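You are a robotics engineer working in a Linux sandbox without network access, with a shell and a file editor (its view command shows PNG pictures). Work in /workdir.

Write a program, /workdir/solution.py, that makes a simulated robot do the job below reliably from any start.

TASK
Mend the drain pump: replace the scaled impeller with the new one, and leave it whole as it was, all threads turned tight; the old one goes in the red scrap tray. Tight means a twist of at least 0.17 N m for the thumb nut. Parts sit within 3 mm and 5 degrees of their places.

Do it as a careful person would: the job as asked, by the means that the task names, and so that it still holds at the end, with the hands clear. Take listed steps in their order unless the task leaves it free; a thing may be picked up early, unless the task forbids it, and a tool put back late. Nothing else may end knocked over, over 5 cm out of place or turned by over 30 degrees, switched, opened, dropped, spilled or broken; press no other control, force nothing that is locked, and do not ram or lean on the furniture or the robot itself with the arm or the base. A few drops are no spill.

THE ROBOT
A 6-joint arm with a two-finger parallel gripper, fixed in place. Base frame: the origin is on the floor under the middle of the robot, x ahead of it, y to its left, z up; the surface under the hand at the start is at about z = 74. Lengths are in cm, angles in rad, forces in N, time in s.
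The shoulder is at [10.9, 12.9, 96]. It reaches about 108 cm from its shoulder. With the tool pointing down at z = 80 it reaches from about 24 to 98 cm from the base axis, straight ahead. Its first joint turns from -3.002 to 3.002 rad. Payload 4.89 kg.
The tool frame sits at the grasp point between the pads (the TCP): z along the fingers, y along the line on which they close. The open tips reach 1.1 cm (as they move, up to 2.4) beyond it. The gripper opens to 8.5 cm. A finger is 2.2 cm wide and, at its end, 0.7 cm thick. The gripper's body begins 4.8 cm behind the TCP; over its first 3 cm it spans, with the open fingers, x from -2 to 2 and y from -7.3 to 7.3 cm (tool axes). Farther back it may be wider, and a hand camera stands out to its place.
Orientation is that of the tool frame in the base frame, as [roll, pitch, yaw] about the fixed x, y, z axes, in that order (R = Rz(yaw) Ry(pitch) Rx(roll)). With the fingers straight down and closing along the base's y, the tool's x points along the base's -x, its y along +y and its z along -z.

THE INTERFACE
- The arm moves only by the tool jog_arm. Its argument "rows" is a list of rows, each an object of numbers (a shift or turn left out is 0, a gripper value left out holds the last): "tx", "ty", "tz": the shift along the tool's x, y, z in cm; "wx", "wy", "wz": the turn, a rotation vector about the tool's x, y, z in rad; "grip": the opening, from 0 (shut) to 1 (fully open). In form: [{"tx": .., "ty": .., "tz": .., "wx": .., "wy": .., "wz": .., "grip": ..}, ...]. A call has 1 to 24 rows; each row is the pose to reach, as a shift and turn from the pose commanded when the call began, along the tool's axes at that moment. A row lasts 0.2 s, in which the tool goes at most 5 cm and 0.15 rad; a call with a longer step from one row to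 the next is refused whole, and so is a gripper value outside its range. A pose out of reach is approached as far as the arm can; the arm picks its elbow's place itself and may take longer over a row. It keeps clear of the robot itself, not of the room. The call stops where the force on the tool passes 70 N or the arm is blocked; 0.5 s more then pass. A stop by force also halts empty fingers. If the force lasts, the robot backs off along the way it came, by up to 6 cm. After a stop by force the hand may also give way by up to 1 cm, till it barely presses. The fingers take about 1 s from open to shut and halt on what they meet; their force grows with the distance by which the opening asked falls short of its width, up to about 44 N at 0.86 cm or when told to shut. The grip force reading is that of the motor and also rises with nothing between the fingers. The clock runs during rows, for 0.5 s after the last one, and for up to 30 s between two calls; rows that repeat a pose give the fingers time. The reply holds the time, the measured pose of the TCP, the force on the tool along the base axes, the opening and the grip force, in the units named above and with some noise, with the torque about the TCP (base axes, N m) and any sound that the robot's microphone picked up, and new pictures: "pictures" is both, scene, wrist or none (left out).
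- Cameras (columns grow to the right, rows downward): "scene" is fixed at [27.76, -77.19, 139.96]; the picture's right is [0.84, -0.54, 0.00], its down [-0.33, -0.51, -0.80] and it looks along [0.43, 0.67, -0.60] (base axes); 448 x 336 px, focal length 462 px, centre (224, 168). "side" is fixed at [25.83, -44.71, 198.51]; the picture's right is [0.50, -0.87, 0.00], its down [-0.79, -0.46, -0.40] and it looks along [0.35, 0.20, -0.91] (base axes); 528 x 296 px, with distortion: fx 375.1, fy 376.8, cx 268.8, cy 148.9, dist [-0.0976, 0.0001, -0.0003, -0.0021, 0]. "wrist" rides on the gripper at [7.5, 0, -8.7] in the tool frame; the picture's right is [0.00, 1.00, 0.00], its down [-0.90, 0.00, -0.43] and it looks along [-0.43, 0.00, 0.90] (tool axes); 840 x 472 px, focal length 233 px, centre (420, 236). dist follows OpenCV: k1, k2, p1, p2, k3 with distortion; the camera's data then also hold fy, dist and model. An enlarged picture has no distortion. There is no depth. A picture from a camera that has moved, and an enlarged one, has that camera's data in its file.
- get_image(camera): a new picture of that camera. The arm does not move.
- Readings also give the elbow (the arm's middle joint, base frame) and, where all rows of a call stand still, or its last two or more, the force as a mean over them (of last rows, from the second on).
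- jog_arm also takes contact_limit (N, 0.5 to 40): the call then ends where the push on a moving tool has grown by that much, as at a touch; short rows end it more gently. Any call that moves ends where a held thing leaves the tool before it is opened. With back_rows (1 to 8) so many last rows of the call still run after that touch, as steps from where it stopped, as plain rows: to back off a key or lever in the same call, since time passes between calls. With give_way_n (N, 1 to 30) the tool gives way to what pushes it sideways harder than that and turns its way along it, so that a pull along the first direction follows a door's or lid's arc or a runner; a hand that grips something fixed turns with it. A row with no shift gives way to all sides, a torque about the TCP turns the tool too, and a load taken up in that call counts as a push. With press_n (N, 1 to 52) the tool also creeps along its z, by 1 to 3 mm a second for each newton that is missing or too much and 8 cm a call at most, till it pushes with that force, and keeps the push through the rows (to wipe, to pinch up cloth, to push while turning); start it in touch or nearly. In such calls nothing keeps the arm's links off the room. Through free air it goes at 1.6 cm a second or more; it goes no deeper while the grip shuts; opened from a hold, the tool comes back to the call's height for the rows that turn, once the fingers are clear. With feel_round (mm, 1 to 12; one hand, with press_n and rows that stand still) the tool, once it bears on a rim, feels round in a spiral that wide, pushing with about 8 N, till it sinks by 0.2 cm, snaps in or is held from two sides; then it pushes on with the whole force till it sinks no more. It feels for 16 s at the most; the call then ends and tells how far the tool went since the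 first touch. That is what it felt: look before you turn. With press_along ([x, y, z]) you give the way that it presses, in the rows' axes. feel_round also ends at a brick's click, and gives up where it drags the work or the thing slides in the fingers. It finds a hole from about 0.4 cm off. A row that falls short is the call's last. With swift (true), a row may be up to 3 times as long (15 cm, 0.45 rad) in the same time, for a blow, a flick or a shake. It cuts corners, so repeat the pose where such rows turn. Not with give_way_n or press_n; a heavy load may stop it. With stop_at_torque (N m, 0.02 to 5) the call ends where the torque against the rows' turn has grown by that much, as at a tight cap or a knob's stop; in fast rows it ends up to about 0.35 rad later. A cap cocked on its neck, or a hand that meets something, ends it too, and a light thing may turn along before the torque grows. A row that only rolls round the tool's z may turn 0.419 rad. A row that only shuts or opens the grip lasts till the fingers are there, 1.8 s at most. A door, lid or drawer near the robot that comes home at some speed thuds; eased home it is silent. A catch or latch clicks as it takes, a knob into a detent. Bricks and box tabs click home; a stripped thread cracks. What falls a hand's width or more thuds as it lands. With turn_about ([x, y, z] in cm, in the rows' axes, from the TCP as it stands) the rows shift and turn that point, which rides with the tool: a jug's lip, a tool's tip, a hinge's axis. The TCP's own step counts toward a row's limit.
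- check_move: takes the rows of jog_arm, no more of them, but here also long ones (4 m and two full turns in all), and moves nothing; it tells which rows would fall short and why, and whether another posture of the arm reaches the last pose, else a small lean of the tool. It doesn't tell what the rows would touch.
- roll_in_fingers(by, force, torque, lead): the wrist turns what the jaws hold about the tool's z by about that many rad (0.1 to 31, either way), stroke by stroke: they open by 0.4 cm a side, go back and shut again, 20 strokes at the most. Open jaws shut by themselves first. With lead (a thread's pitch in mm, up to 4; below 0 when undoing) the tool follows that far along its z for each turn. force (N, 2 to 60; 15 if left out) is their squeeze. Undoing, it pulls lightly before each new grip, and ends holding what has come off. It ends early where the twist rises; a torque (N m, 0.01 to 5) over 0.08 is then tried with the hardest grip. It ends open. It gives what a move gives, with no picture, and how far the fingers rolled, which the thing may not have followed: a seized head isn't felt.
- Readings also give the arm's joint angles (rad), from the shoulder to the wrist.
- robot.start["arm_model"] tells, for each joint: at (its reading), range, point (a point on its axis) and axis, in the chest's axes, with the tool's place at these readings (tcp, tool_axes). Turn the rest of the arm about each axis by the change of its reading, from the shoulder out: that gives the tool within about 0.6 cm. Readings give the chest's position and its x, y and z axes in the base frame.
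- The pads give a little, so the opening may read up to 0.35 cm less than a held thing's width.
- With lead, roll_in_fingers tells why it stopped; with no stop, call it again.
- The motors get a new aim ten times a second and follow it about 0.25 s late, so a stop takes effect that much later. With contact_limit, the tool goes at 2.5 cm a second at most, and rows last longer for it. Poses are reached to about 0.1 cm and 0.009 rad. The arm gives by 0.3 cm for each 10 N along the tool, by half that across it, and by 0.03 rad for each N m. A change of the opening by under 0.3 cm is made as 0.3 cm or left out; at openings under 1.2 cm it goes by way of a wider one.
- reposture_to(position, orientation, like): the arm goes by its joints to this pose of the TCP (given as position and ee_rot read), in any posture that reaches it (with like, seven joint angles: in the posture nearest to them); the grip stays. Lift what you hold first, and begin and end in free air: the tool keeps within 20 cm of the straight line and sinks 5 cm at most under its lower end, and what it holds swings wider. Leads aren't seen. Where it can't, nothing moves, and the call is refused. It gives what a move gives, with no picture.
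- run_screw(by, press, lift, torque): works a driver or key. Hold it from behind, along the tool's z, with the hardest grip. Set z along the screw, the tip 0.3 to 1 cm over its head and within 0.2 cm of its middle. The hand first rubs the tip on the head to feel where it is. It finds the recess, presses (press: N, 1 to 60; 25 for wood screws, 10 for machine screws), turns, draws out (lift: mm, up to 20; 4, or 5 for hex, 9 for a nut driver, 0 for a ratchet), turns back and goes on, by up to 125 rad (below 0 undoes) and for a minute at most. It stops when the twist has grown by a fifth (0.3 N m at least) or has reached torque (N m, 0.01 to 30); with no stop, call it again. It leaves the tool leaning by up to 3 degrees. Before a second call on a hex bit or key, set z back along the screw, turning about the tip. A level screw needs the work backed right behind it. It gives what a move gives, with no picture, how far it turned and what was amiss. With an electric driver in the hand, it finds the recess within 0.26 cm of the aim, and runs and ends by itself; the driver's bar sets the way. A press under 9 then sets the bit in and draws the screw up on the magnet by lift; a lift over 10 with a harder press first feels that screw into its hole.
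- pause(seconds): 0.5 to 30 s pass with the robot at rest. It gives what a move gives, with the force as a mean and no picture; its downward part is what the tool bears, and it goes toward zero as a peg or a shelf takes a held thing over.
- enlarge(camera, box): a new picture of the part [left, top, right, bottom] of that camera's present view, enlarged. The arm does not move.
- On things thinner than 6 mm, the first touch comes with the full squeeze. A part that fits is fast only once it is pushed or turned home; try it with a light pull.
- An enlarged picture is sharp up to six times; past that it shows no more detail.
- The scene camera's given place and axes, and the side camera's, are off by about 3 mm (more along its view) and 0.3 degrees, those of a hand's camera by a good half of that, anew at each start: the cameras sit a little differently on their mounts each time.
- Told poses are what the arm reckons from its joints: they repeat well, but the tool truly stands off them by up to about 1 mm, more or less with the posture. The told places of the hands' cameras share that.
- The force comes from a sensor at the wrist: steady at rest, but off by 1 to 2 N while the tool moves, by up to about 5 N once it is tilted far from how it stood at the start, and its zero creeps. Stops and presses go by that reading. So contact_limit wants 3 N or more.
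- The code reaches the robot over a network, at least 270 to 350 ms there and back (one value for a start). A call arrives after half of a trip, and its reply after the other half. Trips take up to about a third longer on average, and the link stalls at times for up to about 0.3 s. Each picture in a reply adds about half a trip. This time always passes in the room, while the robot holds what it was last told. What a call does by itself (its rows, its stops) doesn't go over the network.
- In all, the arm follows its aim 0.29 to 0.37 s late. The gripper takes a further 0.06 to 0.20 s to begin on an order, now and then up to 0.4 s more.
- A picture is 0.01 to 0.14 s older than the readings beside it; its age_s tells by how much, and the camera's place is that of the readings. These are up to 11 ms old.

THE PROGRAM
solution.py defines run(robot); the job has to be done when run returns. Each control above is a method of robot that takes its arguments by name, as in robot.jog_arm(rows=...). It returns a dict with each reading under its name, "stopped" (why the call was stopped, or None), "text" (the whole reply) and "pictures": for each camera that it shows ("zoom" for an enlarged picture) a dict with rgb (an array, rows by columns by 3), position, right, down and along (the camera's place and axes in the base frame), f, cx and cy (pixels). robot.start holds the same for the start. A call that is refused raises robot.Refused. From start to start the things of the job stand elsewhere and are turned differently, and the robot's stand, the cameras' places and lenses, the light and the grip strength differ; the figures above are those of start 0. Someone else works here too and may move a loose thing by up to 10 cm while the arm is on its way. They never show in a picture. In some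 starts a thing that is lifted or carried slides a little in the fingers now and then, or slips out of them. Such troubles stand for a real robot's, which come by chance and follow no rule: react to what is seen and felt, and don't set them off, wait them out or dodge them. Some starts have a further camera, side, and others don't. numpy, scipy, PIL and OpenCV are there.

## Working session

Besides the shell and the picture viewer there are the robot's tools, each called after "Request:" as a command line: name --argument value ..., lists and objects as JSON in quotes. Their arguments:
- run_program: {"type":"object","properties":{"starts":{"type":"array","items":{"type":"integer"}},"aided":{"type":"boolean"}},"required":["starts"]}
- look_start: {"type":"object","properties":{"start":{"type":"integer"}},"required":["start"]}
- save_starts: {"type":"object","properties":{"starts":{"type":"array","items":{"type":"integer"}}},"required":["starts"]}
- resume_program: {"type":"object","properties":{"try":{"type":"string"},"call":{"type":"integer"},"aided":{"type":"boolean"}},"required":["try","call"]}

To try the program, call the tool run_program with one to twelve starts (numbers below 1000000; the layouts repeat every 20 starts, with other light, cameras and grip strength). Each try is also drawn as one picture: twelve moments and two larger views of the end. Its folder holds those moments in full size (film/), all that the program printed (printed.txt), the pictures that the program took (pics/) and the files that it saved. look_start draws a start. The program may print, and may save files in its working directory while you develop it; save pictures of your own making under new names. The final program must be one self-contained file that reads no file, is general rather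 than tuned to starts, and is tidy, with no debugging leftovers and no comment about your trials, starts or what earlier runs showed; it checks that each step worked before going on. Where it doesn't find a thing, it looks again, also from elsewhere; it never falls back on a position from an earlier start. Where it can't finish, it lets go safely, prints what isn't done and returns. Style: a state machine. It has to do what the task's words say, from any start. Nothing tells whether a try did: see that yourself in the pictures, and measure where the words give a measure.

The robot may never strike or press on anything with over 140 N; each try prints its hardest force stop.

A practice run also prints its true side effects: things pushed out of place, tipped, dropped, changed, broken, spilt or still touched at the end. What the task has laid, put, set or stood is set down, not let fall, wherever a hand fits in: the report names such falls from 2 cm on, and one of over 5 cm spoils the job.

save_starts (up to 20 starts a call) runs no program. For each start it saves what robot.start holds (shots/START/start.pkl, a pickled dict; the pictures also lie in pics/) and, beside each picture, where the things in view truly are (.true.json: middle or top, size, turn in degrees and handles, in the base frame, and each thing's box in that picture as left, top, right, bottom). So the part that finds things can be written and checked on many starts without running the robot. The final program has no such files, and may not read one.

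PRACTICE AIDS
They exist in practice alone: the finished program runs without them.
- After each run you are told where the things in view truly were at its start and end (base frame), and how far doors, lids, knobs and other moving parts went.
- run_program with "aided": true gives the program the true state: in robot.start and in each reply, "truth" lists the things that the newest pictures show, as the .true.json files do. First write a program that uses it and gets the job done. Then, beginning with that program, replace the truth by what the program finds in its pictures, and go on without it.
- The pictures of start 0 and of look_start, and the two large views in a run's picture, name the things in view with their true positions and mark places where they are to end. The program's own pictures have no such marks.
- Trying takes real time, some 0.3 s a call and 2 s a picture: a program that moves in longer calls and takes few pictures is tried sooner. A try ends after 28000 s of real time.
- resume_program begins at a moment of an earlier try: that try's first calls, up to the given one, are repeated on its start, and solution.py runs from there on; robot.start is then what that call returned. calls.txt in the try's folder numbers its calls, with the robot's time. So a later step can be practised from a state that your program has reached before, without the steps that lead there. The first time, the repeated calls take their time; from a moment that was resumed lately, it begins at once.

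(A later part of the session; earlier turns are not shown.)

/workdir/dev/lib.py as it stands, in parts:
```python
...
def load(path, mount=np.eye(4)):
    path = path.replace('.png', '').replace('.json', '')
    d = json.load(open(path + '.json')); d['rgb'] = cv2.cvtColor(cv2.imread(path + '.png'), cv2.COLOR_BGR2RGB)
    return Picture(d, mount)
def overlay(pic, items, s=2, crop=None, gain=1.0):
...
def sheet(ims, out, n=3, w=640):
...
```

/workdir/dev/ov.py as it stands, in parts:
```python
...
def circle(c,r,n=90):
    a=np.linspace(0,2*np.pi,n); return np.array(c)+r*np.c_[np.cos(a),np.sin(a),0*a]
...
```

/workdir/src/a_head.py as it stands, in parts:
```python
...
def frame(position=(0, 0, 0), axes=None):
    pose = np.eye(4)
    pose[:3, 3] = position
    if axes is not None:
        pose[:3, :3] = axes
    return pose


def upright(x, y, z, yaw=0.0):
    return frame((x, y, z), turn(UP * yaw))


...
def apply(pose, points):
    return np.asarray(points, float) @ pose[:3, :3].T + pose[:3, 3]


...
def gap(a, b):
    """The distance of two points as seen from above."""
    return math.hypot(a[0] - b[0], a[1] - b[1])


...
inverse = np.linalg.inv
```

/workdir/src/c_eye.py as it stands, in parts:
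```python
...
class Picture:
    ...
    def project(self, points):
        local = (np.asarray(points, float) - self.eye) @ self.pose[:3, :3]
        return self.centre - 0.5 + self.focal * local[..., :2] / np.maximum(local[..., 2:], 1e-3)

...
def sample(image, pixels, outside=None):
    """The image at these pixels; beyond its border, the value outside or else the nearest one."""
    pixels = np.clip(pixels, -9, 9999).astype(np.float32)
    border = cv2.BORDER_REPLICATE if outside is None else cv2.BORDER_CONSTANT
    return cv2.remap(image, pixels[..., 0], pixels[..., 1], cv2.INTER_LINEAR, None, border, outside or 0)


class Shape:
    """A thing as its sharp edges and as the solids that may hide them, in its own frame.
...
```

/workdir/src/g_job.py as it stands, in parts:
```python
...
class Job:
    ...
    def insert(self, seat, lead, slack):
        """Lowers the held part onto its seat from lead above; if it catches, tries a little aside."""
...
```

```bash
cd /workdir; ls runs/017_start0 runs/017_start11 | head -40; cat runs/017_start0/printed.txt; echo; cat runs/017_start11/printed.txt; grep -n -B6 -A12 'left the tool' runs/017_start0/log.txt | cut -c1-300 | head -50;  grep -n -B8 -A12 'left the tool' runs/017_start11/log.txt | cut -c1-300 | head -50
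```

```text
runs/017_start0:
calls.txt
film
film.png
log.txt
pics
printed.txt
solution.py

runs/017_start11:
calls.txt
film
film.png
log.txt
pics
printed.txt
solution.py
take off the left thumb nut: the move was stopped: stopped in row 9: the held thing left the tool; the commanded pose is now the measured one
take off the left thumb nut: the move was stopped: stopped in row 8: the force on the tool passed its limit at 121 N (the readings are from after the stop); the commanded pose is now the measured one
take off the left thumb nut: the move was stopped: stopped in row 8: the force on the tool passed its limit at 80 N (the readings are from after the stop); the commanded pose is now the measured one
take off the left thumb nut: the thumb nut is not in sight
take off the left thumb nut: the move was stopped: stopped in row 3: the force on the tool passed its limit at 80 N (the readings are from after the stop); the commanded pose is now the measured one
take off the left thumb nut: the thumb nut is not in sight
Not done: take off the left thumb nut; lift off the housing; put the scaled impeller in the scrap tray; fit the new impeller; put the housing back; screw on the right thumb nut; screw on the left thumb nut; tighten the left thumb nut; tighten the right thumb nut; check the work.
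real 409

lift off the housing: the move was stopped: stopped in row 7: the held thing left the tool; the commanded pose is now the measured one
lift off the housing: there is no bare place on the bench
lift off the housing: there is no bare place on the bench
lift off the housing: there is no bare place on the bench
lift off the housing: there is no bare place on the bench
lift off the housing: there is no bare place on the bench
Not done: lift off the housing; put the scaled impeller in the scrap tray; fit the new impeller; put the housing back; screw on the right thumb nut; screw on the left thumb nut; tighten the left thumb nut; tighten the right thumb nut; check the work.
real 241
97- 234.8   #99 jog_ 14  p=[67.32, -23.87, 86.75] q6=2.602 F=[0.1, 0.6, 0.4] Tz=0.01 o=3.47 
98- 239.2   #100 jog_ 15  p=[67.3, -23.84, 86.77] q6=-2.594 F=[0.4, 0.8, 0.3] Tz=0.01 o=2.48 
99- 240.8   #101 jog_ 3  p=[67.3, -23.84, 86.77] q6=-2.594 F=[0.28, 0.77, 0.41] Tz=0.0 o=2.48 
100- 242.2   #102 jog_ 2  p=[67.31, -23.85, 87.31] q6=-2.594 F=[0.4, -0.1, -1.0] Tz=0.0 o=2.48 
101- 243.8   #103 jog_ 3  p=[67.31, -23.85, 87.3] q6=-2.594 F=[0.4, -0.04, -0.76] Tz=-0.01 o=2.48 
102- 245.1   #104 jog_ 1  p=[67.29, -23.83, 89.42] q6=-2.594 F=[0.0, 0.3, -0.8] Tz=-0.01 o=2.48 
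103: 247.7 ! #105 jog_ 20  p=[60.75, -21.84, 89.5] q6=-1.531 F=[0.7, -0.1, 0.4] Tz=0.0 o=0.0 stopped in row 9: the held thing left the tool; the commanded pose is now the measured one
104: 247.7 X remove_nut: the move was stopped: stopped in row 9: the held thing left the tool; the commanded pose is now the measured one q=0.9 s=[0.66, 0.63, 0.63]
105- 247.7 > let_go []
106- 249.5   #106 jog_ 1  p=[60.75, -21.83, 89.5] q6=-1.532 F=[0.6, 0.07, 0.22] Tz=0.01 o=3.67 
107- 251.3   #107 jog_ 4  p=[60.74, -21.83, 92.97] q6=-1.532 F=[-0.3, 0.3, 0.4] Tz=0.01 o=3.67 
108- 251.3 > remove_nut [1]
109- 252.8   #108 jog_ 2  p=[60.71, -21.83, 100.0] q6=-1.532 F=[-0.2, 0.3, -0.3] Tz=0.01 o=3.67 
110- 255.2   #109 jog_ 7  p=[61.3, -29.07, 100.02] q6=-0.702 F=[0.2, 0.4, 0.9] Tz=0.01 o=8.47 
111- 255.2 = free_place #110 thumb nut [-12.   9.  -6.]
112- 257.5   #111 jog_ 3  p=[67.33, -23.88, 91.3] q6=-0.578 F=[0.0, 0.0, 0.9] Tz=0.02 o=5.0 
113- 257.5 = height_on #112 thumb nut h=None q=0.21 err=[-1.86  0.54  8.9 ] dyaw=0.0 tilt=0.4/0 [88.0, 24.0]
114- 257.5 > fetch ['thumb nut']
115- 259.4   #113 jog_ 1  p=[67.29, -23.81, 94.28] q6=-0.578 F=[-0.3, 0.3, 0.1] Tz=0.0 o=5.0 
116- 260.9   #114 jog_ 2  p=[60.67, -21.84, 94.25] q6=-0.485 F=[-0.4, 0.5, 0.4] Tz=0.01 o=5.0 
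118- 261.5   #117 jog_ 1  p=[75.27, 12.87, 88.47] q6=-0.531 F=[0.2, 0.5, 0.3] Tz=0.01 o=4.29 
119- 262.7   #118 jog_ 1  p=[75.19, 12.92, 88.48] q6=-0.534 F=[0.6, 0.5, 0.5] Tz=0.02 o=4.29 
120- 263.9   #119 jog_ 1  p=[75.18, 12.92, 88.47] q6=-0.531 F=[0.2, 0.3, 0.4] Tz=0.02 o=4.29 
121- 265.8   #120 jog_ 5 {'contact_limit': 8} p=[75.21, 12.92, 86.04] q6=-0.531 F=[0.3, 0.5, 0.6] Tz=0.02 o=4.29 
122- 267.0   #121 jog_ 1  p=[75.21, 12.92, 86.04] q6=-0.531 F=[0.47, 0.48, 0.55] Tz=0.03 o=4.29 
123- 268.6   #122 jog_ 1  p=[75.21, 12.92, 86.04] q6=-0.531 F=[0.53, 0.48, 0.66] Tz=0.02 o=2.99 
124- 270.6   #123 jog_ 5  p=[75.21, 12.91, 88.55] q6=-0.531 F=[0.1, 0.5, -0.4] Tz=-0.02 o=2.99 
125- 271.8   #124 jog_ 1  p=[75.23, 12.92, 89.99] q6=-0.531 F=[0.4, 0.7, -0.7] Tz=-0.01 o=2.99 
126: 273.9 ! #125 jog_ 11  p=[63.97, 1.21, 90.0] q6=-0.737 F=[0.3, 1.1, -0.3] Tz=0.0 o=0.0 heard: thud | stopped in row 7: the held thing left the tool; the commanded pose is now the measured one
127: 273.9 X remove_housing: the move was stopped: stopped in row 7: the held thing left the tool; the commanded pose is now the measured one q=0.73 s=[0.66, 0.62, 0.51]
128- 273.9 > let_go []
129- 275.7   #126 jog_ 1  p=[63.98, 1.19, 89.98] q6=-0.737 F=[0.33, 0.91, -0.07] Tz=0.0 o=4.21 
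130- 277.5   #127 jog_ 4  p=[63.93, 1.22, 93.51] q6=-0.737 F=[0.1, 0.6, 0.0] Tz=-0.01 o=4.21 
131- 277.5 > remove_housing []
132- 278.8   #128 jog_ 2  p=[63.91, 1.22, 100.01] q6=-0.735 F=[0.4, 0.2, -0.2] Tz=0.01 o=4.21 
133- 281.1   #129 jog_ 3  p=[70.96, 8.68, 99.98] q6=-0.864 F=[0.0, 0.0, 0.3] Tz=0.0 o=8.53 
134- 281.1 X free_place: there is no bare place on the bench q=0.73 s=[0.66, 0.62, 0.51]
135- 281.1 X remove_housing: there is no bare place on the bench q=0.73 s=[0.66, 0.62, 0.51]
136- 281.1 > let_go []
137- 282.8   #131 jog_ 1  p=[70.96, 8.68, 99.99] q6=-0.864 F=[-0.04, -0.03, 0.36] Tz=0.01 o=8.53 
138- 284.5   #132 jog_ 4  p=[70.95, 8.67, 103.58] q6=-0.864 F=[0.4, 0.6, -0.3] Tz=-0.01 o=8.53 
139- 284.5 > remove_housing []
```

```bash
cd /workdir; ls runs/017_start17/pics | tr '\n' ' '; cat runs/017_start17/calls.txt | grep -n -i 'enlarge\|get_image' | cut -c1-90 | head -70
```

```text
000_scene.json 000_scene.png 000_side.json 000_side.png 000_wrist.json 000_wrist.png 001_scene.json 001_scene.png 004_wrist.json 004_wrist.png 007_zoom.json 007_zoom.png 010_zoom.json 010_zoom.png 013_zoom.json 013_zoom.png 015_zoom.json 015_zoom.png 017_zoom.json 017_zoom.png 023_wrist.json 023_wrist.png 025_zoom.json 025_zoom.png 071_zoom.json 071_zoom.png 083_wrist.json 083_wrist.png 086_zoom.json 086_zoom.png 124_zoom.json 124_zoom.png 137_wrist.json 137_wrist.png 141_wrist.json 141_wrist.png 145_wrist.json 145_wrist.png 150_wrist.json 150_wrist.png 154_wrist.json 154_wrist.png 156_zoom.json 156_zoom.png 170_zoom.json 170_zoom.png 182_zoom.json 182_zoom.png 197_wrist.json 197_wrist.png 200_wrist.json 200_wrist.png 202_zoom.json 202_zoom.png 214_wrist.json 214_wrist.png 215_zoom.json 215_zoom.png 218_wrist.json 218_wrist.png 220_zoom.json 220_zoom.png 232_zoom.json 232_zoom.png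 244_zoom.json 244_zoom.png 247_zoom.json 247_zoom.png 262_zoom.json 262_zoom.png 274_zoom.json 274_zoom.png 276_zoom.json 276_zoom.png 291_zoom.json 291_zoom.png 302_zoom.json 302_zoom.png 345_zoom.json 345_zoom.png 347_zoom.json 347_zoom.png 362_zoom.json 362_zoom.png 373_zoom.json 373_zoom.png 410_zoom.json 410_zoom.png 440_zoom.json 440_zoom.png 443_wrist.json 443_wrist.png 444_zoom.json 444_zoom.png 1:1 0.2 s get_image
4:4 5.0 s get_image
6:6 9.9 s enlarge
9:9 13.9 s enlarge
11:11 16.2 s enlarge
13:13 18.4 s enlarge
15:15 20.7 s enlarge
19:19 29.7 s get_image
21:21 31.8 s enlarge
54:54 126.8 s enlarge
65:65 142.2 s get_image
67:67 144.4 s enlarge
98:98 234.8 s enlarge
109:109 250.4 s get_image
113:113 254.9 s get_image
117:117 259.5 s get_image
121:121 263.9 s get_image
125:125 268.4 s get_image
127:127 270.5 s enlarge
140:140 290.1 s enlarge
151:151 306.4 s enlarge
165:165 326.3 s get_image
167:167 328.0 s get_image
169:169 331.1 s enlarge
180:180 346.1 s get_image
181:181 346.7 s enlarge
184:184 350.9 s get_image
186:186 357.5 s enlarge
197:197 373.6 s enlarge
208:208 389.7 s enlarge
211:211 394.3 s enlarge
225:225 415.3 s enlarge
236:236 432.5 s enlarge
238:238 435.6 s enlarge
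252:252 455.5 s enlarge
263:263 470.8 s enlarge
302:302 571.9 s enlarge
304:304 575.1 s enlarge
318:318 594.8 s enlarge
329:329 610.2 s enlarge
363:363 706.9 s enlarge
392:392 772.0 s enlarge
394:394 774.8 s get_image
395:395 775.3 s enlarge
```

View /workdir/runs/017_start17/film.png

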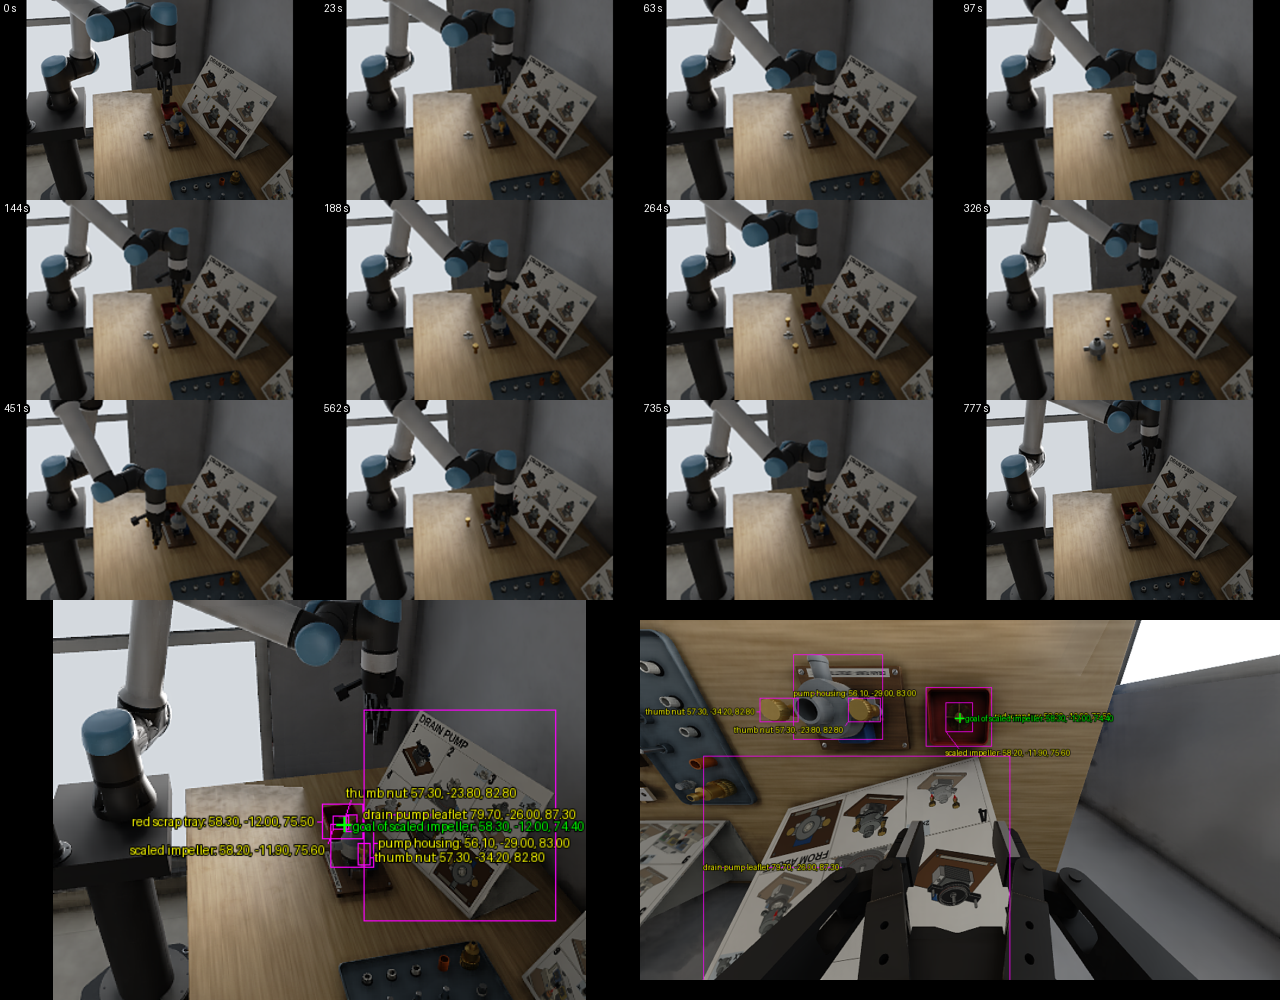

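```bash
cd /workdir; cat dev/mont.py; P=runs/017_start17/pics; python3 dev/mont.py /tmp/m.png 3 $P/218_wrist.png $P/182_zoom.png $P/220_zoom.png $P/262_zoom.png $P/291_zoom.png $P/007_zoom.png
```

```text
import sys
from PIL import Image, ImageDraw
out=sys.argv[1]; n=int(sys.argv[2]); files=sys.argv[3:]
rot = out.endswith('r.png')
ims=[Image.open(f).convert('RGB') for f in files]
if rot: ims=[i.rotate(180) for i in ims]
w=max(i.width for i in ims); h=max(i.height for i in ims)
M=Image.new('RGB',(w*n,h*((len(ims)+n-1)//n)))
for i,im in enumerate(ims):
    M.paste(im,((i%n)*w,(i//n)*h)); ImageDraw.Draw(M).text(((i%n)*w+3,(i//n)*h+3),files[i][-32:],fill=(255,255,0))
if M.width>2000: M=M.resize((2000,M.height*2000//M.width),Image.LANCZOS)
M.save(out)
```

View /tmp/m.png

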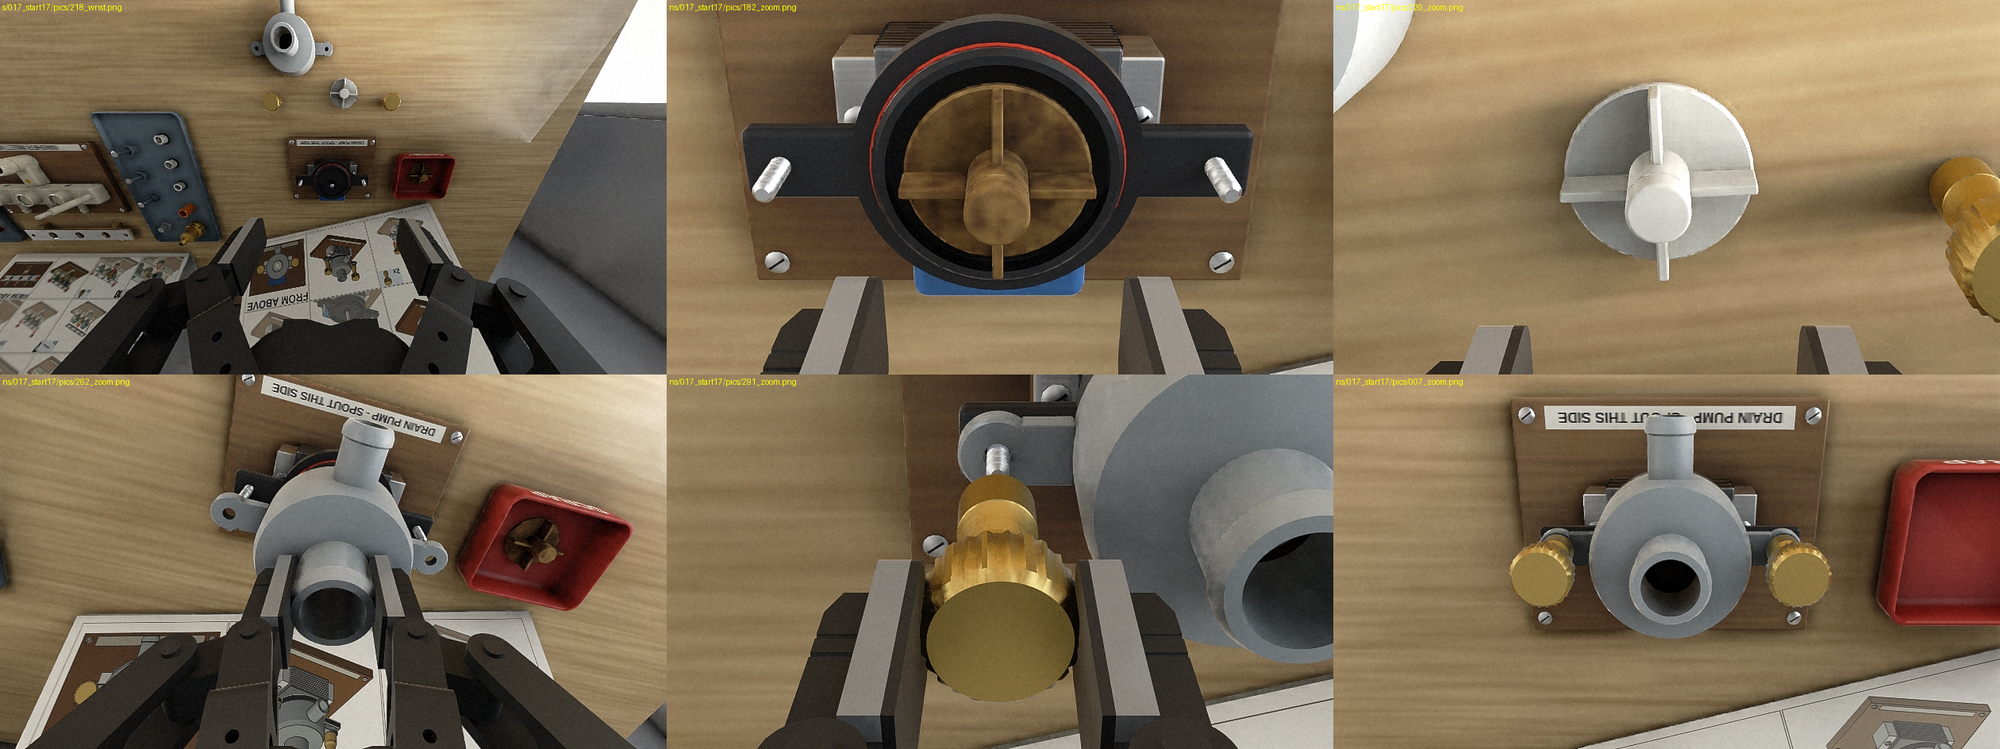

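```bash
cd /workdir; grep 'measure_pump' runs/017_start17/log.txt runs/017_start7/log.txt | cut -c1-200; cat > /tmp/lay.py <<'E'
import sys; sys.path.insert(0,'/workdir/dev')
from lib import *
import pickle
for k in range(20):
    T={}
    for f in glob.glob(f'/workdir/shots/{k}/pics/*.true.json'):
        d=json.load(open(f))
        for t in (d if isinstance(d,list) else d.get('things',d)):
            T.setdefault(t['name'],[]).append(t)
    s=pickle.load(open(f'/workdir/shots/{k}/start.pkl','rb'))
    chest = frame(s['chest position'], np.array(s['chest axes'], float).T); sh=apply(chest, s['arm_model']['point'][0])
    h=T['pump housing'][0]; yaw=math.radians(h['yaw']+90)
    P=upright(*h['centre'][:2],80,yaw)@frame((1.2,0,0)); I=inverse(P)
    def loc(n):
        if n not in T: return '-'
        t=T[n][0]; c=apply(I,t.get('centre',t.get('top'))); return f"({c[0]:.0f},{c[1]:.0f},y{(t['yaw']-h['yaw']+180)%360-180:.0f})"
    s_=apply(I,sh)
    others=[(n,t) for n,ts in T.items() for t in ts if 'centre' in t and n not in ('pump housing','thumb nut','new impeller','scaled impeller','red scrap tray','drain pump leaflet') and 'drain' not in n]
    near=sorted(others,key=lambda o: gap(o[1]['centre'],P[:3,3])-max(o[1]['size'][:2])/2)[:2]
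    print(k,f"sh({s_[0]:.0f},{s_[1]:.0f},{sh[2]:.0f})",'new',loc('new impeller'),'tray',loc('red scrap tray'),'leaf',loc('drain pump leaflet'),[ (n[:14],np.round(apply(I,t['centre'])[:2]).astype(int).tolist(),t['size']) for n,t in near])
print(T['drain pump leaflet'][0] if 'drain pump leaflet' in T else '')
E
python3 /tmp/lay.py
```

```text
runs/017_start17/log.txt:  20.2 = measure_pump #15 True q=0.76 pump=[ 57.38 -28.87  80.  ] -0.0 mount=[ 0.08 -0.08  0.13] err=[0.08 0.13 0.03] dyaw=-0.0 tilt=0.0/0
runs/017_start7/log.txt:  21.8 = measure_pump #14 True q=0.76 pump=[ 45.96 -62.4   80.  ] -89.9 mount=[ 0.12  0.12 -0.27] err=[-0.04 -0.1   0.03] dyaw=0.1 tilt=0.0/0
0 sh(-61,29,96) new (8,-13,y146) tray (1,17,y0) leaf (27,7,y-6) []
1 sh(-52,13,96) new (-10,-12,y-160) tray (-1,15,y-99) leaf (19,11,y4) []
2 sh(-52,13,96) new (-7,-14,y-154) tray (1,17,y0) leaf (23,13,y-10) []
3 sh(-51,29,96) new (-4,-19,y-101) tray (-1,15,y-158) leaf (21,12,y-3) []
4 sh(-51,29,96) new (-0,-17,y2) tray - leaf - []
5 sh(-61,39,96) new (-9,-10,y-73) tray (-5,14,y-93) leaf - []
6 sh(-51,19,96) new (-18,-9,y-111) tray (-4,13,y99) leaf (27,-1,y6) []
7 sh(-62,-40,96) new (-22,7,y32) tray - leaf - [('grey seal tray', [3, -33], [15.0, 28.0, 1.4]), ('grey seal tray', [3, -33], [15.0, 28.0, 1.4])]
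8 sh(-51,29,96) new (-12,2,y-50) tray (-2,13,y95) leaf (20,4,y-12) [('rubber diaphra', [-1, -30], [2.0, 2.0, 1.4]), ('rubber diaphra', [-1, -30], [2.0, 2.0, 1.4])]
9 sh(-51,-41,96) new (-1,-14,y-67) tray - leaf - []
10 sh(-51,24,96) new (11,-13,y155) tray (-1,15,y29) leaf (30,2,y2) [('rubber diaphra', [-1, -30], [2.0, 2.0, 1.4]), ('rubber diaphra', [-1, -30], [2.0, 2.0, 1.4])]
11 sh(-58,40,96) new (11,4,y54) tray (1,17,y0) leaf - []
12 sh(-61,34,96) new (-15,-17,y-20) tray (1,17,y0) leaf (20,4,y-7) []
13 sh(-51,-41,96) new (4,-15,y-106) tray - leaf - []
14 sh(-51,-41,96) new (1,-14,y-79) tray - leaf - [('grey seal tray', [3, -33], [15.0, 28.0, 1.4]), ('grey seal tray', [3, -33], [15.0, 28.0, 1.4])]
15 sh(-51,-51,96) new (15,-19,y28) tray - leaf - [('grey seal tray', [3, -33], [15.0, 28.0, 1.4]), ('grey seal tray', [3, -33], [15.0, 28.0, 1.4])]
16 sh(-61,34,96) new (-12,-3,y-42) tray (1,17,y0) leaf - []
17 sh(-51,29,96) new (-13,2,y-4) tray (1,17,y0) leaf (22,3,y15) [('grey seal tray', [3, -33], [15.0, 28.0, 1.4]), ('grey seal tray', [3, -33], [15.0, 28.0, 1.4])]
18 sh(-51,29,96) new (-13,5,y142) tray - leaf - []
19 sh(-63,-45,96) new (14,-5,y3) tray - leaf - []
```

```bash
cd /workdir; cat > /tmp/pl.py <<'E'
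import sys; sys.path.insert(0,'/workdir/dev')
from lib import *
import pickle
ims=[]
for k in range(20):
    T={}
    for f in glob.glob(f'/workdir/shots/{k}/pics/*.true.json'):
        d=json.load(open(f))
        for t in (d if isinstance(d,list) else d.get('things',d)): T.setdefault(t['name'],[]).append(t)
    h=T['pump housing'][0]; yaw=math.radians(h['yaw']+90)
    P=upright(*h['centre'][:2],74,yaw)@frame((1.2,0,0))
    pic=load(f'/workdir/shots/{k}/pics/000_wrist.png')
    t=np.arange(-40,40,0.25); X,Y=np.meshgrid(-t,-t,indexing='ij')
    pts=apply(P,np.dstack([X,Y,0*X]))
    im=sample(pic.rgb,pic.project(pts),outside=0); im=np.clip(im*140/max(60,np.median(im[im>0])),0,255).astype(np.uint8).copy()
    for g in range(0,320,40):
        for g2 in range(0,320,40): cv2.circle(im,(g,g2),1,(0,255,0),-1)
    cv2.circle(im,(160,160),3,(255,0,255),-1); cv2.putText(im,str(k),(4,18),0,0.6,(255,255,0),2); ims.append(im)
sheet(ims,'/tmp/m.png',5,320)
E
python3 /tmp/pl.py
```

```text
(no output)
```

View /tmp/m.png

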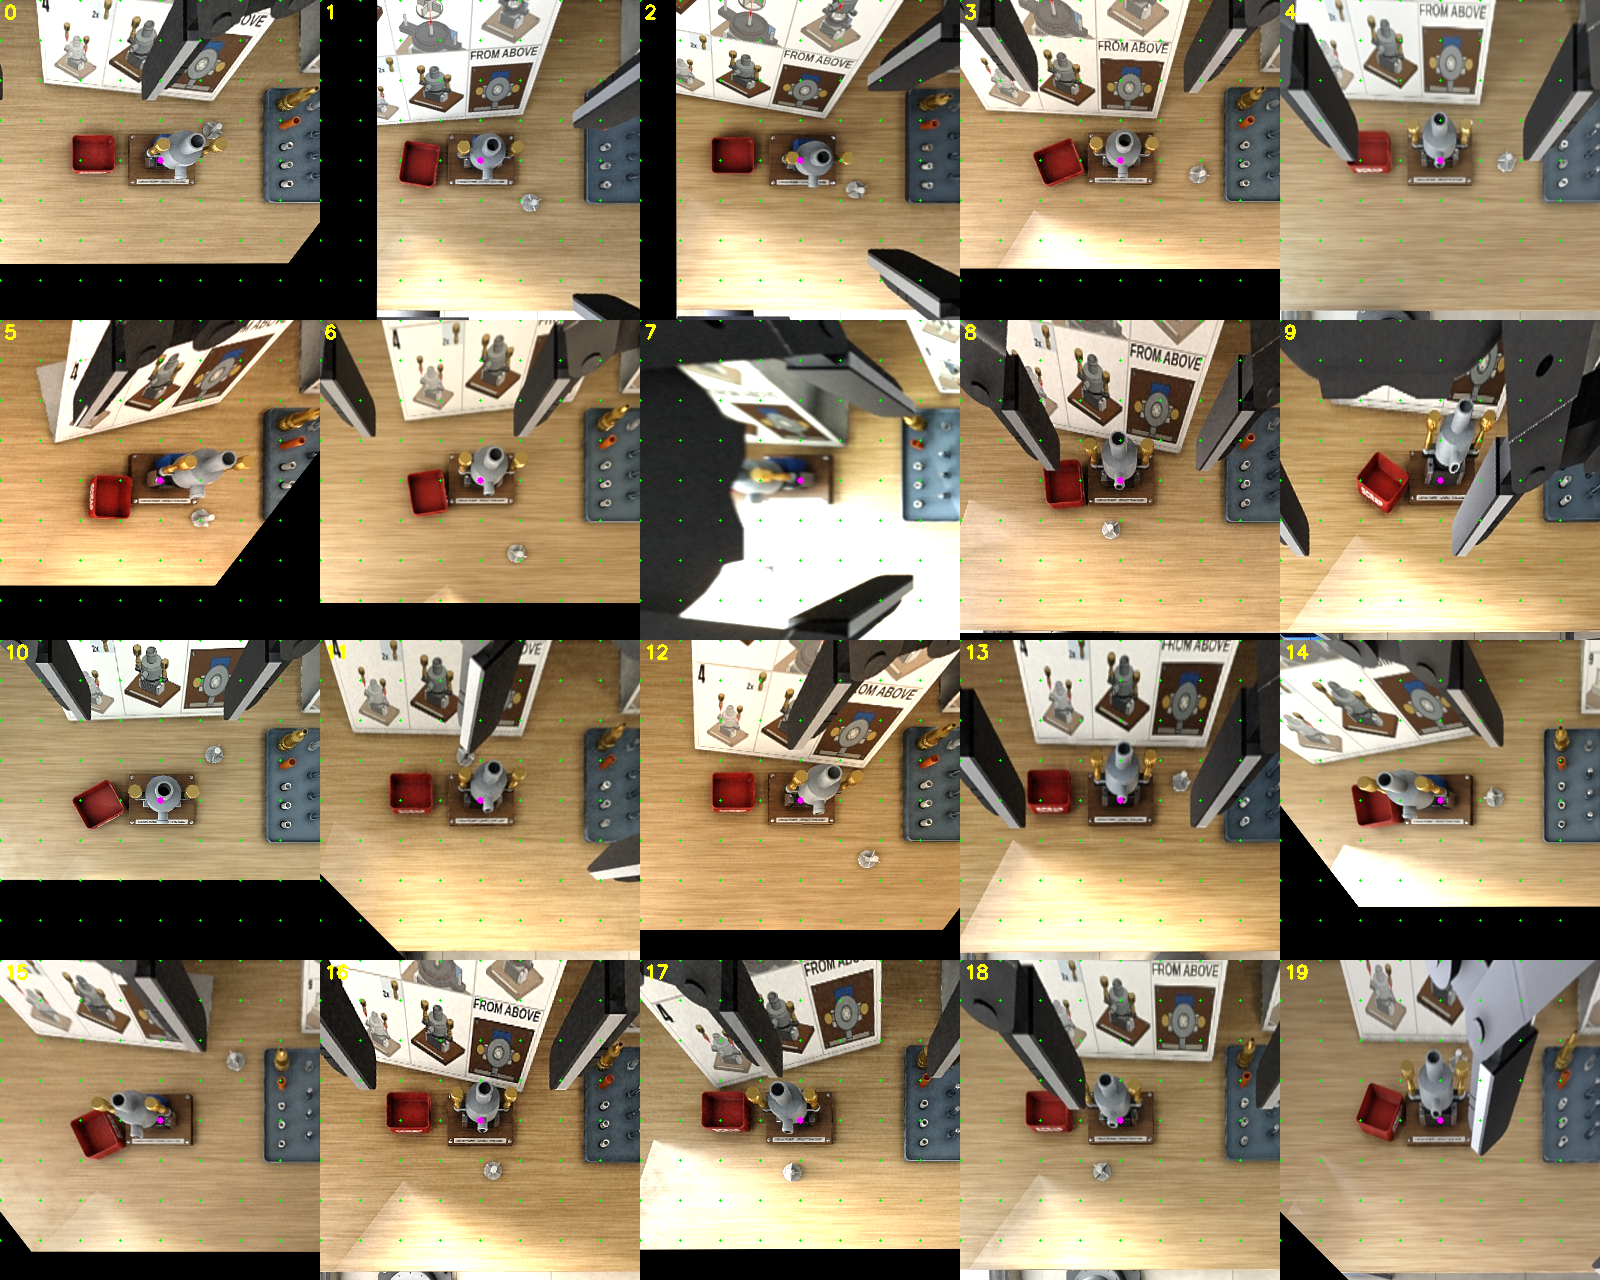

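```bash
cd /workdir; grep 'measure_pump' runs/017_start0/log.txt runs/017_start11/log.txt | cut -c1-200; ls runs/017_start0/pics | grep png | tr '\n' ' '; cat > /tmp/ov.py <<'E'
import sys; sys.path.insert(0,'/workdir/dev')
from lib import *
import re
def box(lo,hi):
    L=[]
    for a in range(3):
        b,c=[i for i in range(3) if i!=a]
        for u in (lo[b],hi[b]):
            for v in (lo[c],hi[c]):
                p=[0,0,0];q=[0,0,0];p[a]=lo[a];q[a]=hi[a];p[b]=q[b]=u;p[c]=q[c]=v;L.append((p,q))
    return L
blocks=[((-6.5,-8,-6),(6.5,8,-4.8)),((-2.6,-3.0,-4.8),(2.6,3.0,-1.6)),((-1.2,-4.2,-4.8),(1.2,4.2,-1.6)),((2.6,-2.2,-4.8),(5.2,2.2,-1.6)),((-0.9,-6.2,-0.5),(0.9,6.2,0))]
S=Shape(lines=sum([box(*b) for b in blocks],[]),blocks=blocks,drums=[(0,0,3.5,-1.5,0)],rings=[(0,0,0,3.5),(0,0,-1.5,3.5)])
pump=upright(57.38,-28.87,80,0)
ims=[]
for n in ('010','013','015','017','182','125'):
    f=glob.glob(f'/workdir/runs/017_start17/pics/{n}_zoom.png') or glob.glob('/workdir/runs/017_start17/pics/124_zoom.png')
    pic=load(f[0],frame((0.08,-0.08,0.13)))
    ims.append(overlay(pic,[(S,pump)],s=1,gain=1.3))
sheet(ims,'/tmp/m.png',2,840)
E
python3 /tmp/ov.py
```

```text
runs/017_start0/log.txt:  19.6 = measure_pump #15 True q=0.76 pump=[ 67.3  -29.06  80.  ] 0.1 mount=[-0.08  0.14  0.03] err=[ 0.   -0.07  0.03] dyaw=0.1 tilt=0.0/0
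runs/017_start11/log.txt:  18.2 = measure_pump #14 True q=0.76 pump=[75.23 12.89 80.  ] 45.1 mount=[0.02 0.14 0.01] err=[ 0.08 -0.06  0.03] dyaw=0.1 tilt=0.0/0
000_scene.png 000_side.png 000_wrist.png 001_scene.png 004_wrist.png 007_zoom.png 010_zoom.png 013_zoom.png 015_zoom.png 017_zoom.png 023_wrist.png 025_zoom.png 074_zoom.png 086_wrist.png 089_zoom.png 138_wrist.png 140_zoom.png 143_zoom.png 146_wrist.png 148_zoom.png 152_zoom.png 155_wrist.png 157_zoom.png 161_zoom.png 164_wrist.png 166_zoom.png 169_wrist.png 176_wrist.png 178_zoom.png 181_zoom.png 185_wrist.png 187_zoom.png 190_zoom.png 193_wrist.png 195_zoom.png 203_wrist.png 205_zoom.png 208_zoom.png 212_wrist.png 214_zoom.png 217_zoom.png 220_wrist.png 222_zoom.png 226_zoom.png 229_wrist.png 231_zoom.png 234_zoom.png 238_wrist.png 240_zoom.png 243_wrist.png 245_zoom.png 248_zoom.png 251_wrist.png 254_zoom.png 257_zoom.png 262_wrist.png 269_wrist.png 271_zoom.png 274_zoom.png 277_wrist.png 279_zoom.png 282_zoom.png 286_wrist.png 288_zoom.png 291_zoom.png 294_wrist.png 296_zoom.png 299_zoom.png 303_wrist.png 305_zoom.png 308_wrist.png 310_zoom.png 313_zoom.png 317_wrist.png 319_zoom.png 322_zoom.png 
```

View /tmp/m.png

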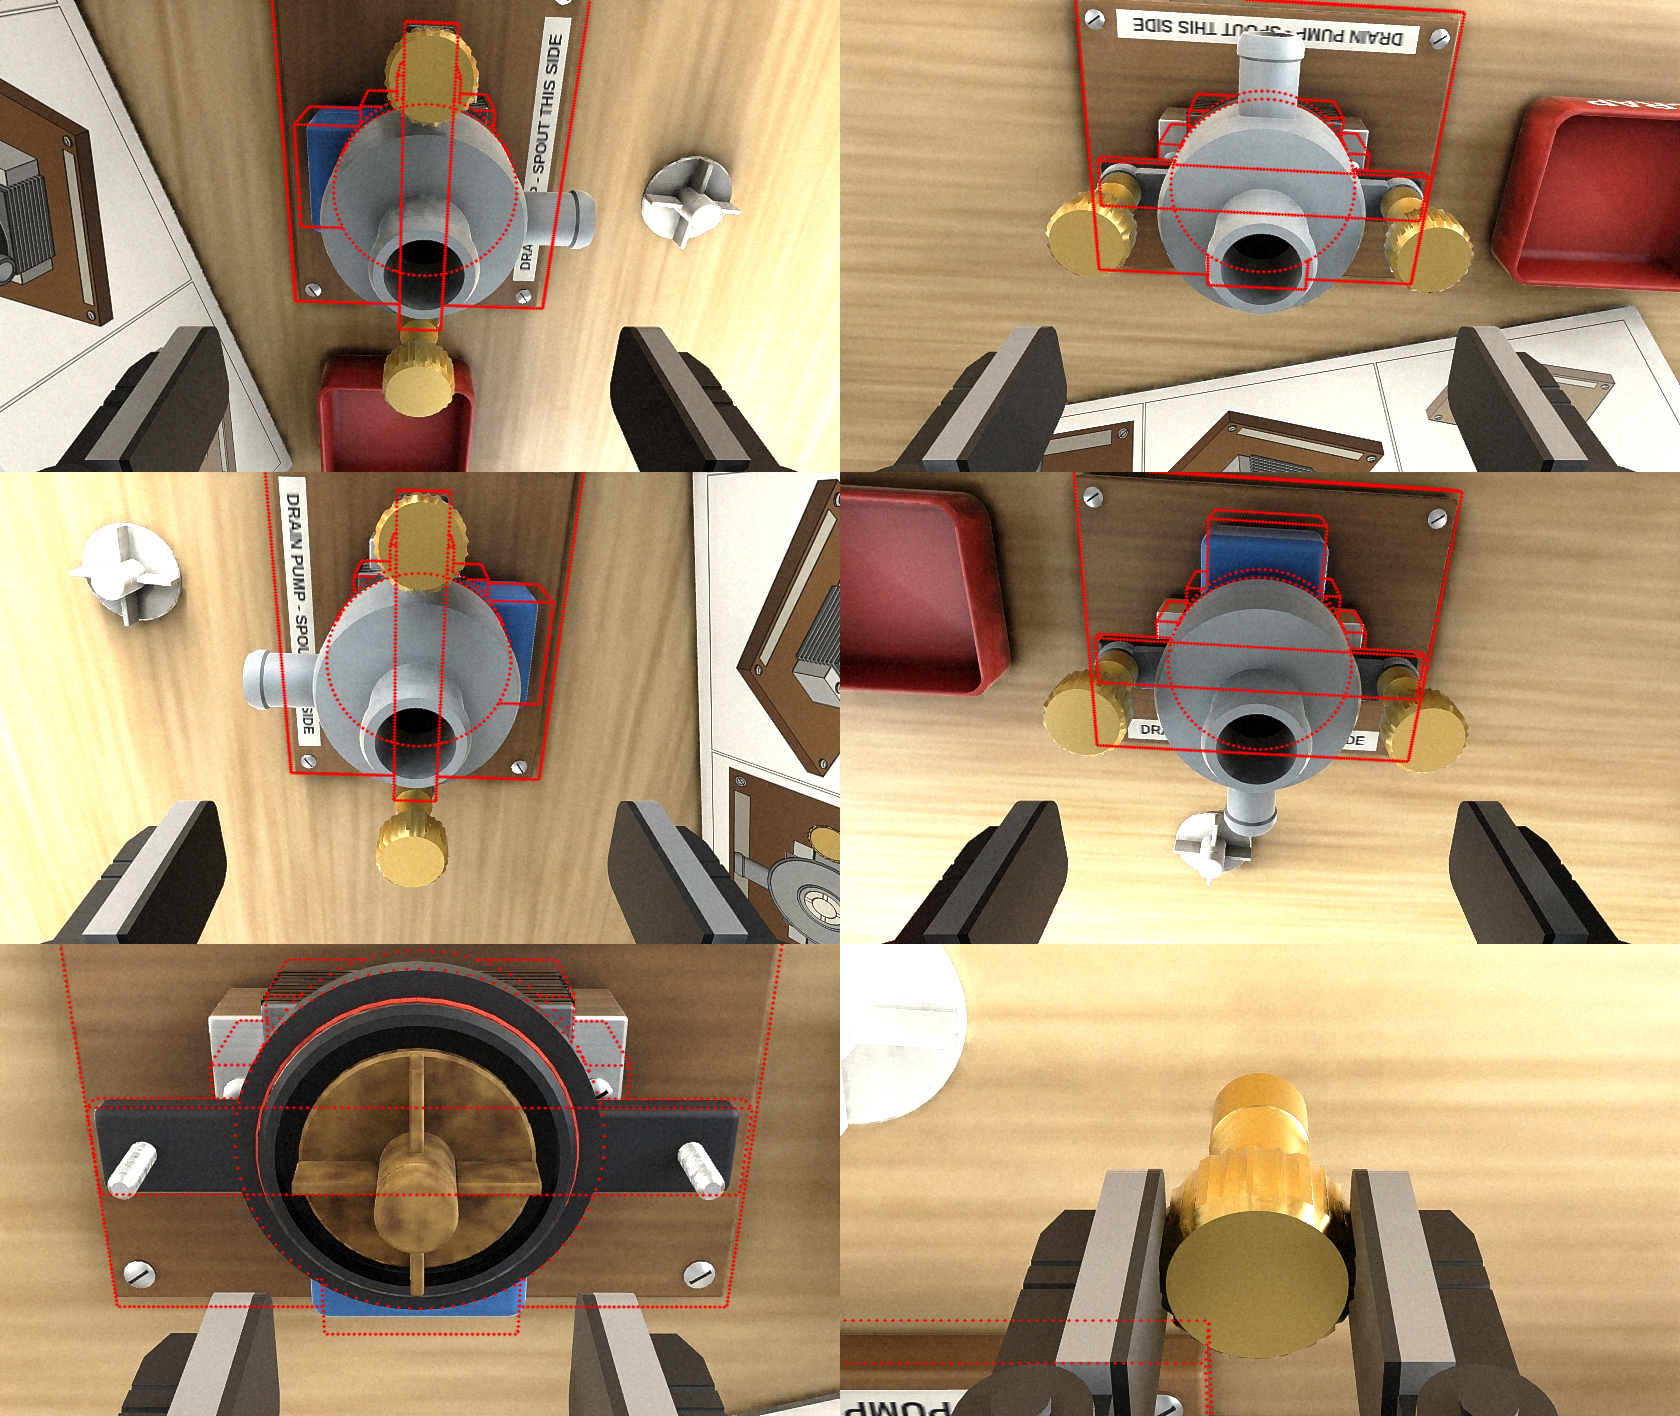

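```bash
cd /workdir; cat runs/017_*/log.txt | grep ' ! ' | sed -e 's/.* o=[0-9.-]* //' -e 's/stops so far: [0-9]*, the hardest at [0-9]* N//' -e 's/[0-9][0-9.]*/N/g' | sort | uniq -c | sort -rn | cut -c1-300; sed -n '/> fit_new/,/> fit_housing/p' runs/017_start17/log.txt | cut -c1-250 | tail -32
```

```text
    264 
     14 stopped in row N: the force on the tool changed by as much as was asked; the commanded pose now lies on the row's line, as far along as the tool got
      7 out of reach, approached as far as the arm can: row N (row N: joint N at its end (N is at the shoulder); short by N cm and N rad) | 
      4 out of reach, approached as far as the arm can: row N (row N: joint N at its end (N is at the shoulder); short by N cm and N rad)
      4  | stopped in row N: the force on the tool passed its limit at N N (the readings are from after the stop); the commanded pose is now the measured one
      3  | stopped in row N: the force on the tool changed by as much as was asked; the commanded pose now lies on the row's line, as far along as the tool got
      2 stopped in row N: the torque grew by the amount asked; the commanded pose is now the measured one
      2 fingers rolled: N | strokes: N | stopped: the twist at the wrist rose to the torque asked for
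      2  | stopped in row N: the torque grew by the amount asked; the commanded pose is now the measured one
      2  | fingers rolled: N | strokes: N | stopped: the twist at the wrist rose to the torque asked for
      1 the tool went since the first touch: [N, N, -N] |  | stopped in row N: it sank and bears again, or is held from two sides; the commanded pose is now the measured one
      1 the tool went since the first touch: [-N, -N, -N] | stopped in row N: it sank and bears again, or is held from two sides; the commanded pose is now the measured one
      1 stopped in row N: the held thing left the tool; the commanded pose is now the measured one
      1 heard: thud | stopped in row N: the held thing left the tool; the commanded pose is now the measured one
 345.8 > fit_new []
 345.8 > fetch ['new impeller']
 348.5   #182 jog_ 3  p=[65.28, -11.94, 100.01] q6=-0.426 F=[0.2, 0.1, -0.4] Tz=-0.01 o=2.55 
 350.6   #183 jog_ 6  p=[52.32, -28.96, 99.96] q6=-0.808 F=[0.4, 0.2, -0.3] Tz=0.0 o=8.5 
 357.1   #185 jog_ 8  p=[44.16, -26.88, 84.41] q6=-0.785 F=[0.0, -0.1, -0.1] Tz=0.01 o=3.92 
 357.1 = recognise #186 new impeller True q=0.76 s=[0.73, 0.64, 0.57] at=[ 44.2 -26.9  74. ] err=[0.08 0.16 0.  ] dyaw=0.4 tilt=0.0/0
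 359.1   #187 jog_ 2  p=[44.16, -26.9, 80.31] q6=-0.841 F=[0.2, -0.1, 0.0] Tz=0.01 o=2.62 
 360.2   #188 jog_ 1  p=[44.25, -26.99, 80.42] q6=-0.841 F=[0.1, -0.2, -0.2] Tz=-0.01 o=2.62 
 361.4   #189 jog_ 1  p=[44.09, -26.91, 80.33] q6=-0.843 F=[-0.1, 0.3, -0.5] Tz=0.0 o=2.62 
 362.5   #190 jog_ 1  p=[44.22, -26.95, 80.45] q6=-0.841 F=[0.0, 0.1, -0.5] Tz=0.0 o=2.62 
 364.6   #191 jog_ 6 {'contact_limit': 8} p=[44.2, -26.92, 77.85] q6=-0.841 F=[0.3, 0.2, 0.1] Tz=0.0 o=2.62 
 365.8   #192 jog_ 1  p=[44.19, -26.92, 77.86] q6=-0.841 F=[0.43, 0.09, 0.11] Tz=0.01 o=2.62 
 367.5   #193 jog_ 1  p=[44.2, -26.92, 77.86] q6=-0.838 F=[0.37, -0.13, -0.11] Tz=0.01 o=1.4 
 369.5   #194 jog_ 5  p=[44.21, -26.92, 80.4] q6=-0.838 F=[0.2, 0.2, -0.4] Tz=-0.02 o=1.4 
 371.0   #195 jog_ 3  p=[44.16, -26.93, 87.92] q6=-0.843 F=[0.4, 0.3, -0.7] Tz=0.0 o=1.4 
 373.3   #196 jog_ 7  p=[57.38, -28.88, 87.29] q6=-0.737 F=[0.4, -0.1, -0.4] Tz=0.01 o=1.4 
 373.3 = look_in_hand #197 new impeller q=0.72 foot=[0.02 0.08 3.75] err=[0.   0.1  0.14] dyaw=0.7 tilt=1.6/0
 375.0   #198 jog_ 1  p=[57.51, -28.92, 86.59] q6=-0.737 F=[0.2, 0.1, -0.7] Tz=0.01 o=1.4 
 376.1   #199 jog_ 1  p=[57.51, -28.93, 86.6] q6=-0.728 F=[0.2, 0.2, -0.4] Tz=0.01 o=1.4 
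 377.3   #200 jog_ 1  p=[57.63, -28.94, 86.68] q6=-0.738 F=[0.2, -0.1, -0.6] Tz=-0.01 o=1.4 
 378.4   #201 jog_ 1  p=[57.53, -28.94, 86.69] q6=-0.728 F=[0.4, 0.2, -0.2] Tz=0.0 o=1.4 
 379.8   #202 jog_ 2  p=[57.52, -28.94, 86.35] q6=-0.737 F=[-0.1, 0.0, -0.1] Tz=0.0 o=1.4 
 384.1 ! #203 jog_ 4 {'press_n': 25, 'feel_round': 3} p=[57.43, -28.98, 84.15] q6=-0.731 F=[0.02, 0.7, 7.4] Tz=0.01 o=1.4 the tool went since the first touch: [-0.05, -0.02, -1.15] | stopped in row 4: it sank and bears again, or is held from two side
 385.4   #204 jog_ 1  p=[57.43, -28.98, 84.15] q6=-0.731 F=[0.13, -0.33, -0.22] Tz=0.01 o=2.55 
 387.1   #205 jog_ 4  p=[57.51, -28.98, 87.7] q6=-0.73 F=[0.4, -0.2, -0.4] Tz=-0.02 o=2.55 
 388.3   #206 jog_ 1  p=[57.52, -28.97, 89.48] q6=-0.73 F=[0.4, -0.4, -0.6] Tz=-0.01 o=2.55 
 389.4   #207 jog_ 1  p=[57.42, -28.83, 89.55] q6=-0.738 F=[0.4, -0.1, -0.3] Tz=-0.01 o=3.88 
 389.4 = height_on #208 new impeller h=-0.01 q=0.73 err=[ 0.06  0.12 -0.01] dyaw=-0.4 tilt=0.0/1 [-91.0]
 389.4 > fit_housing []
```

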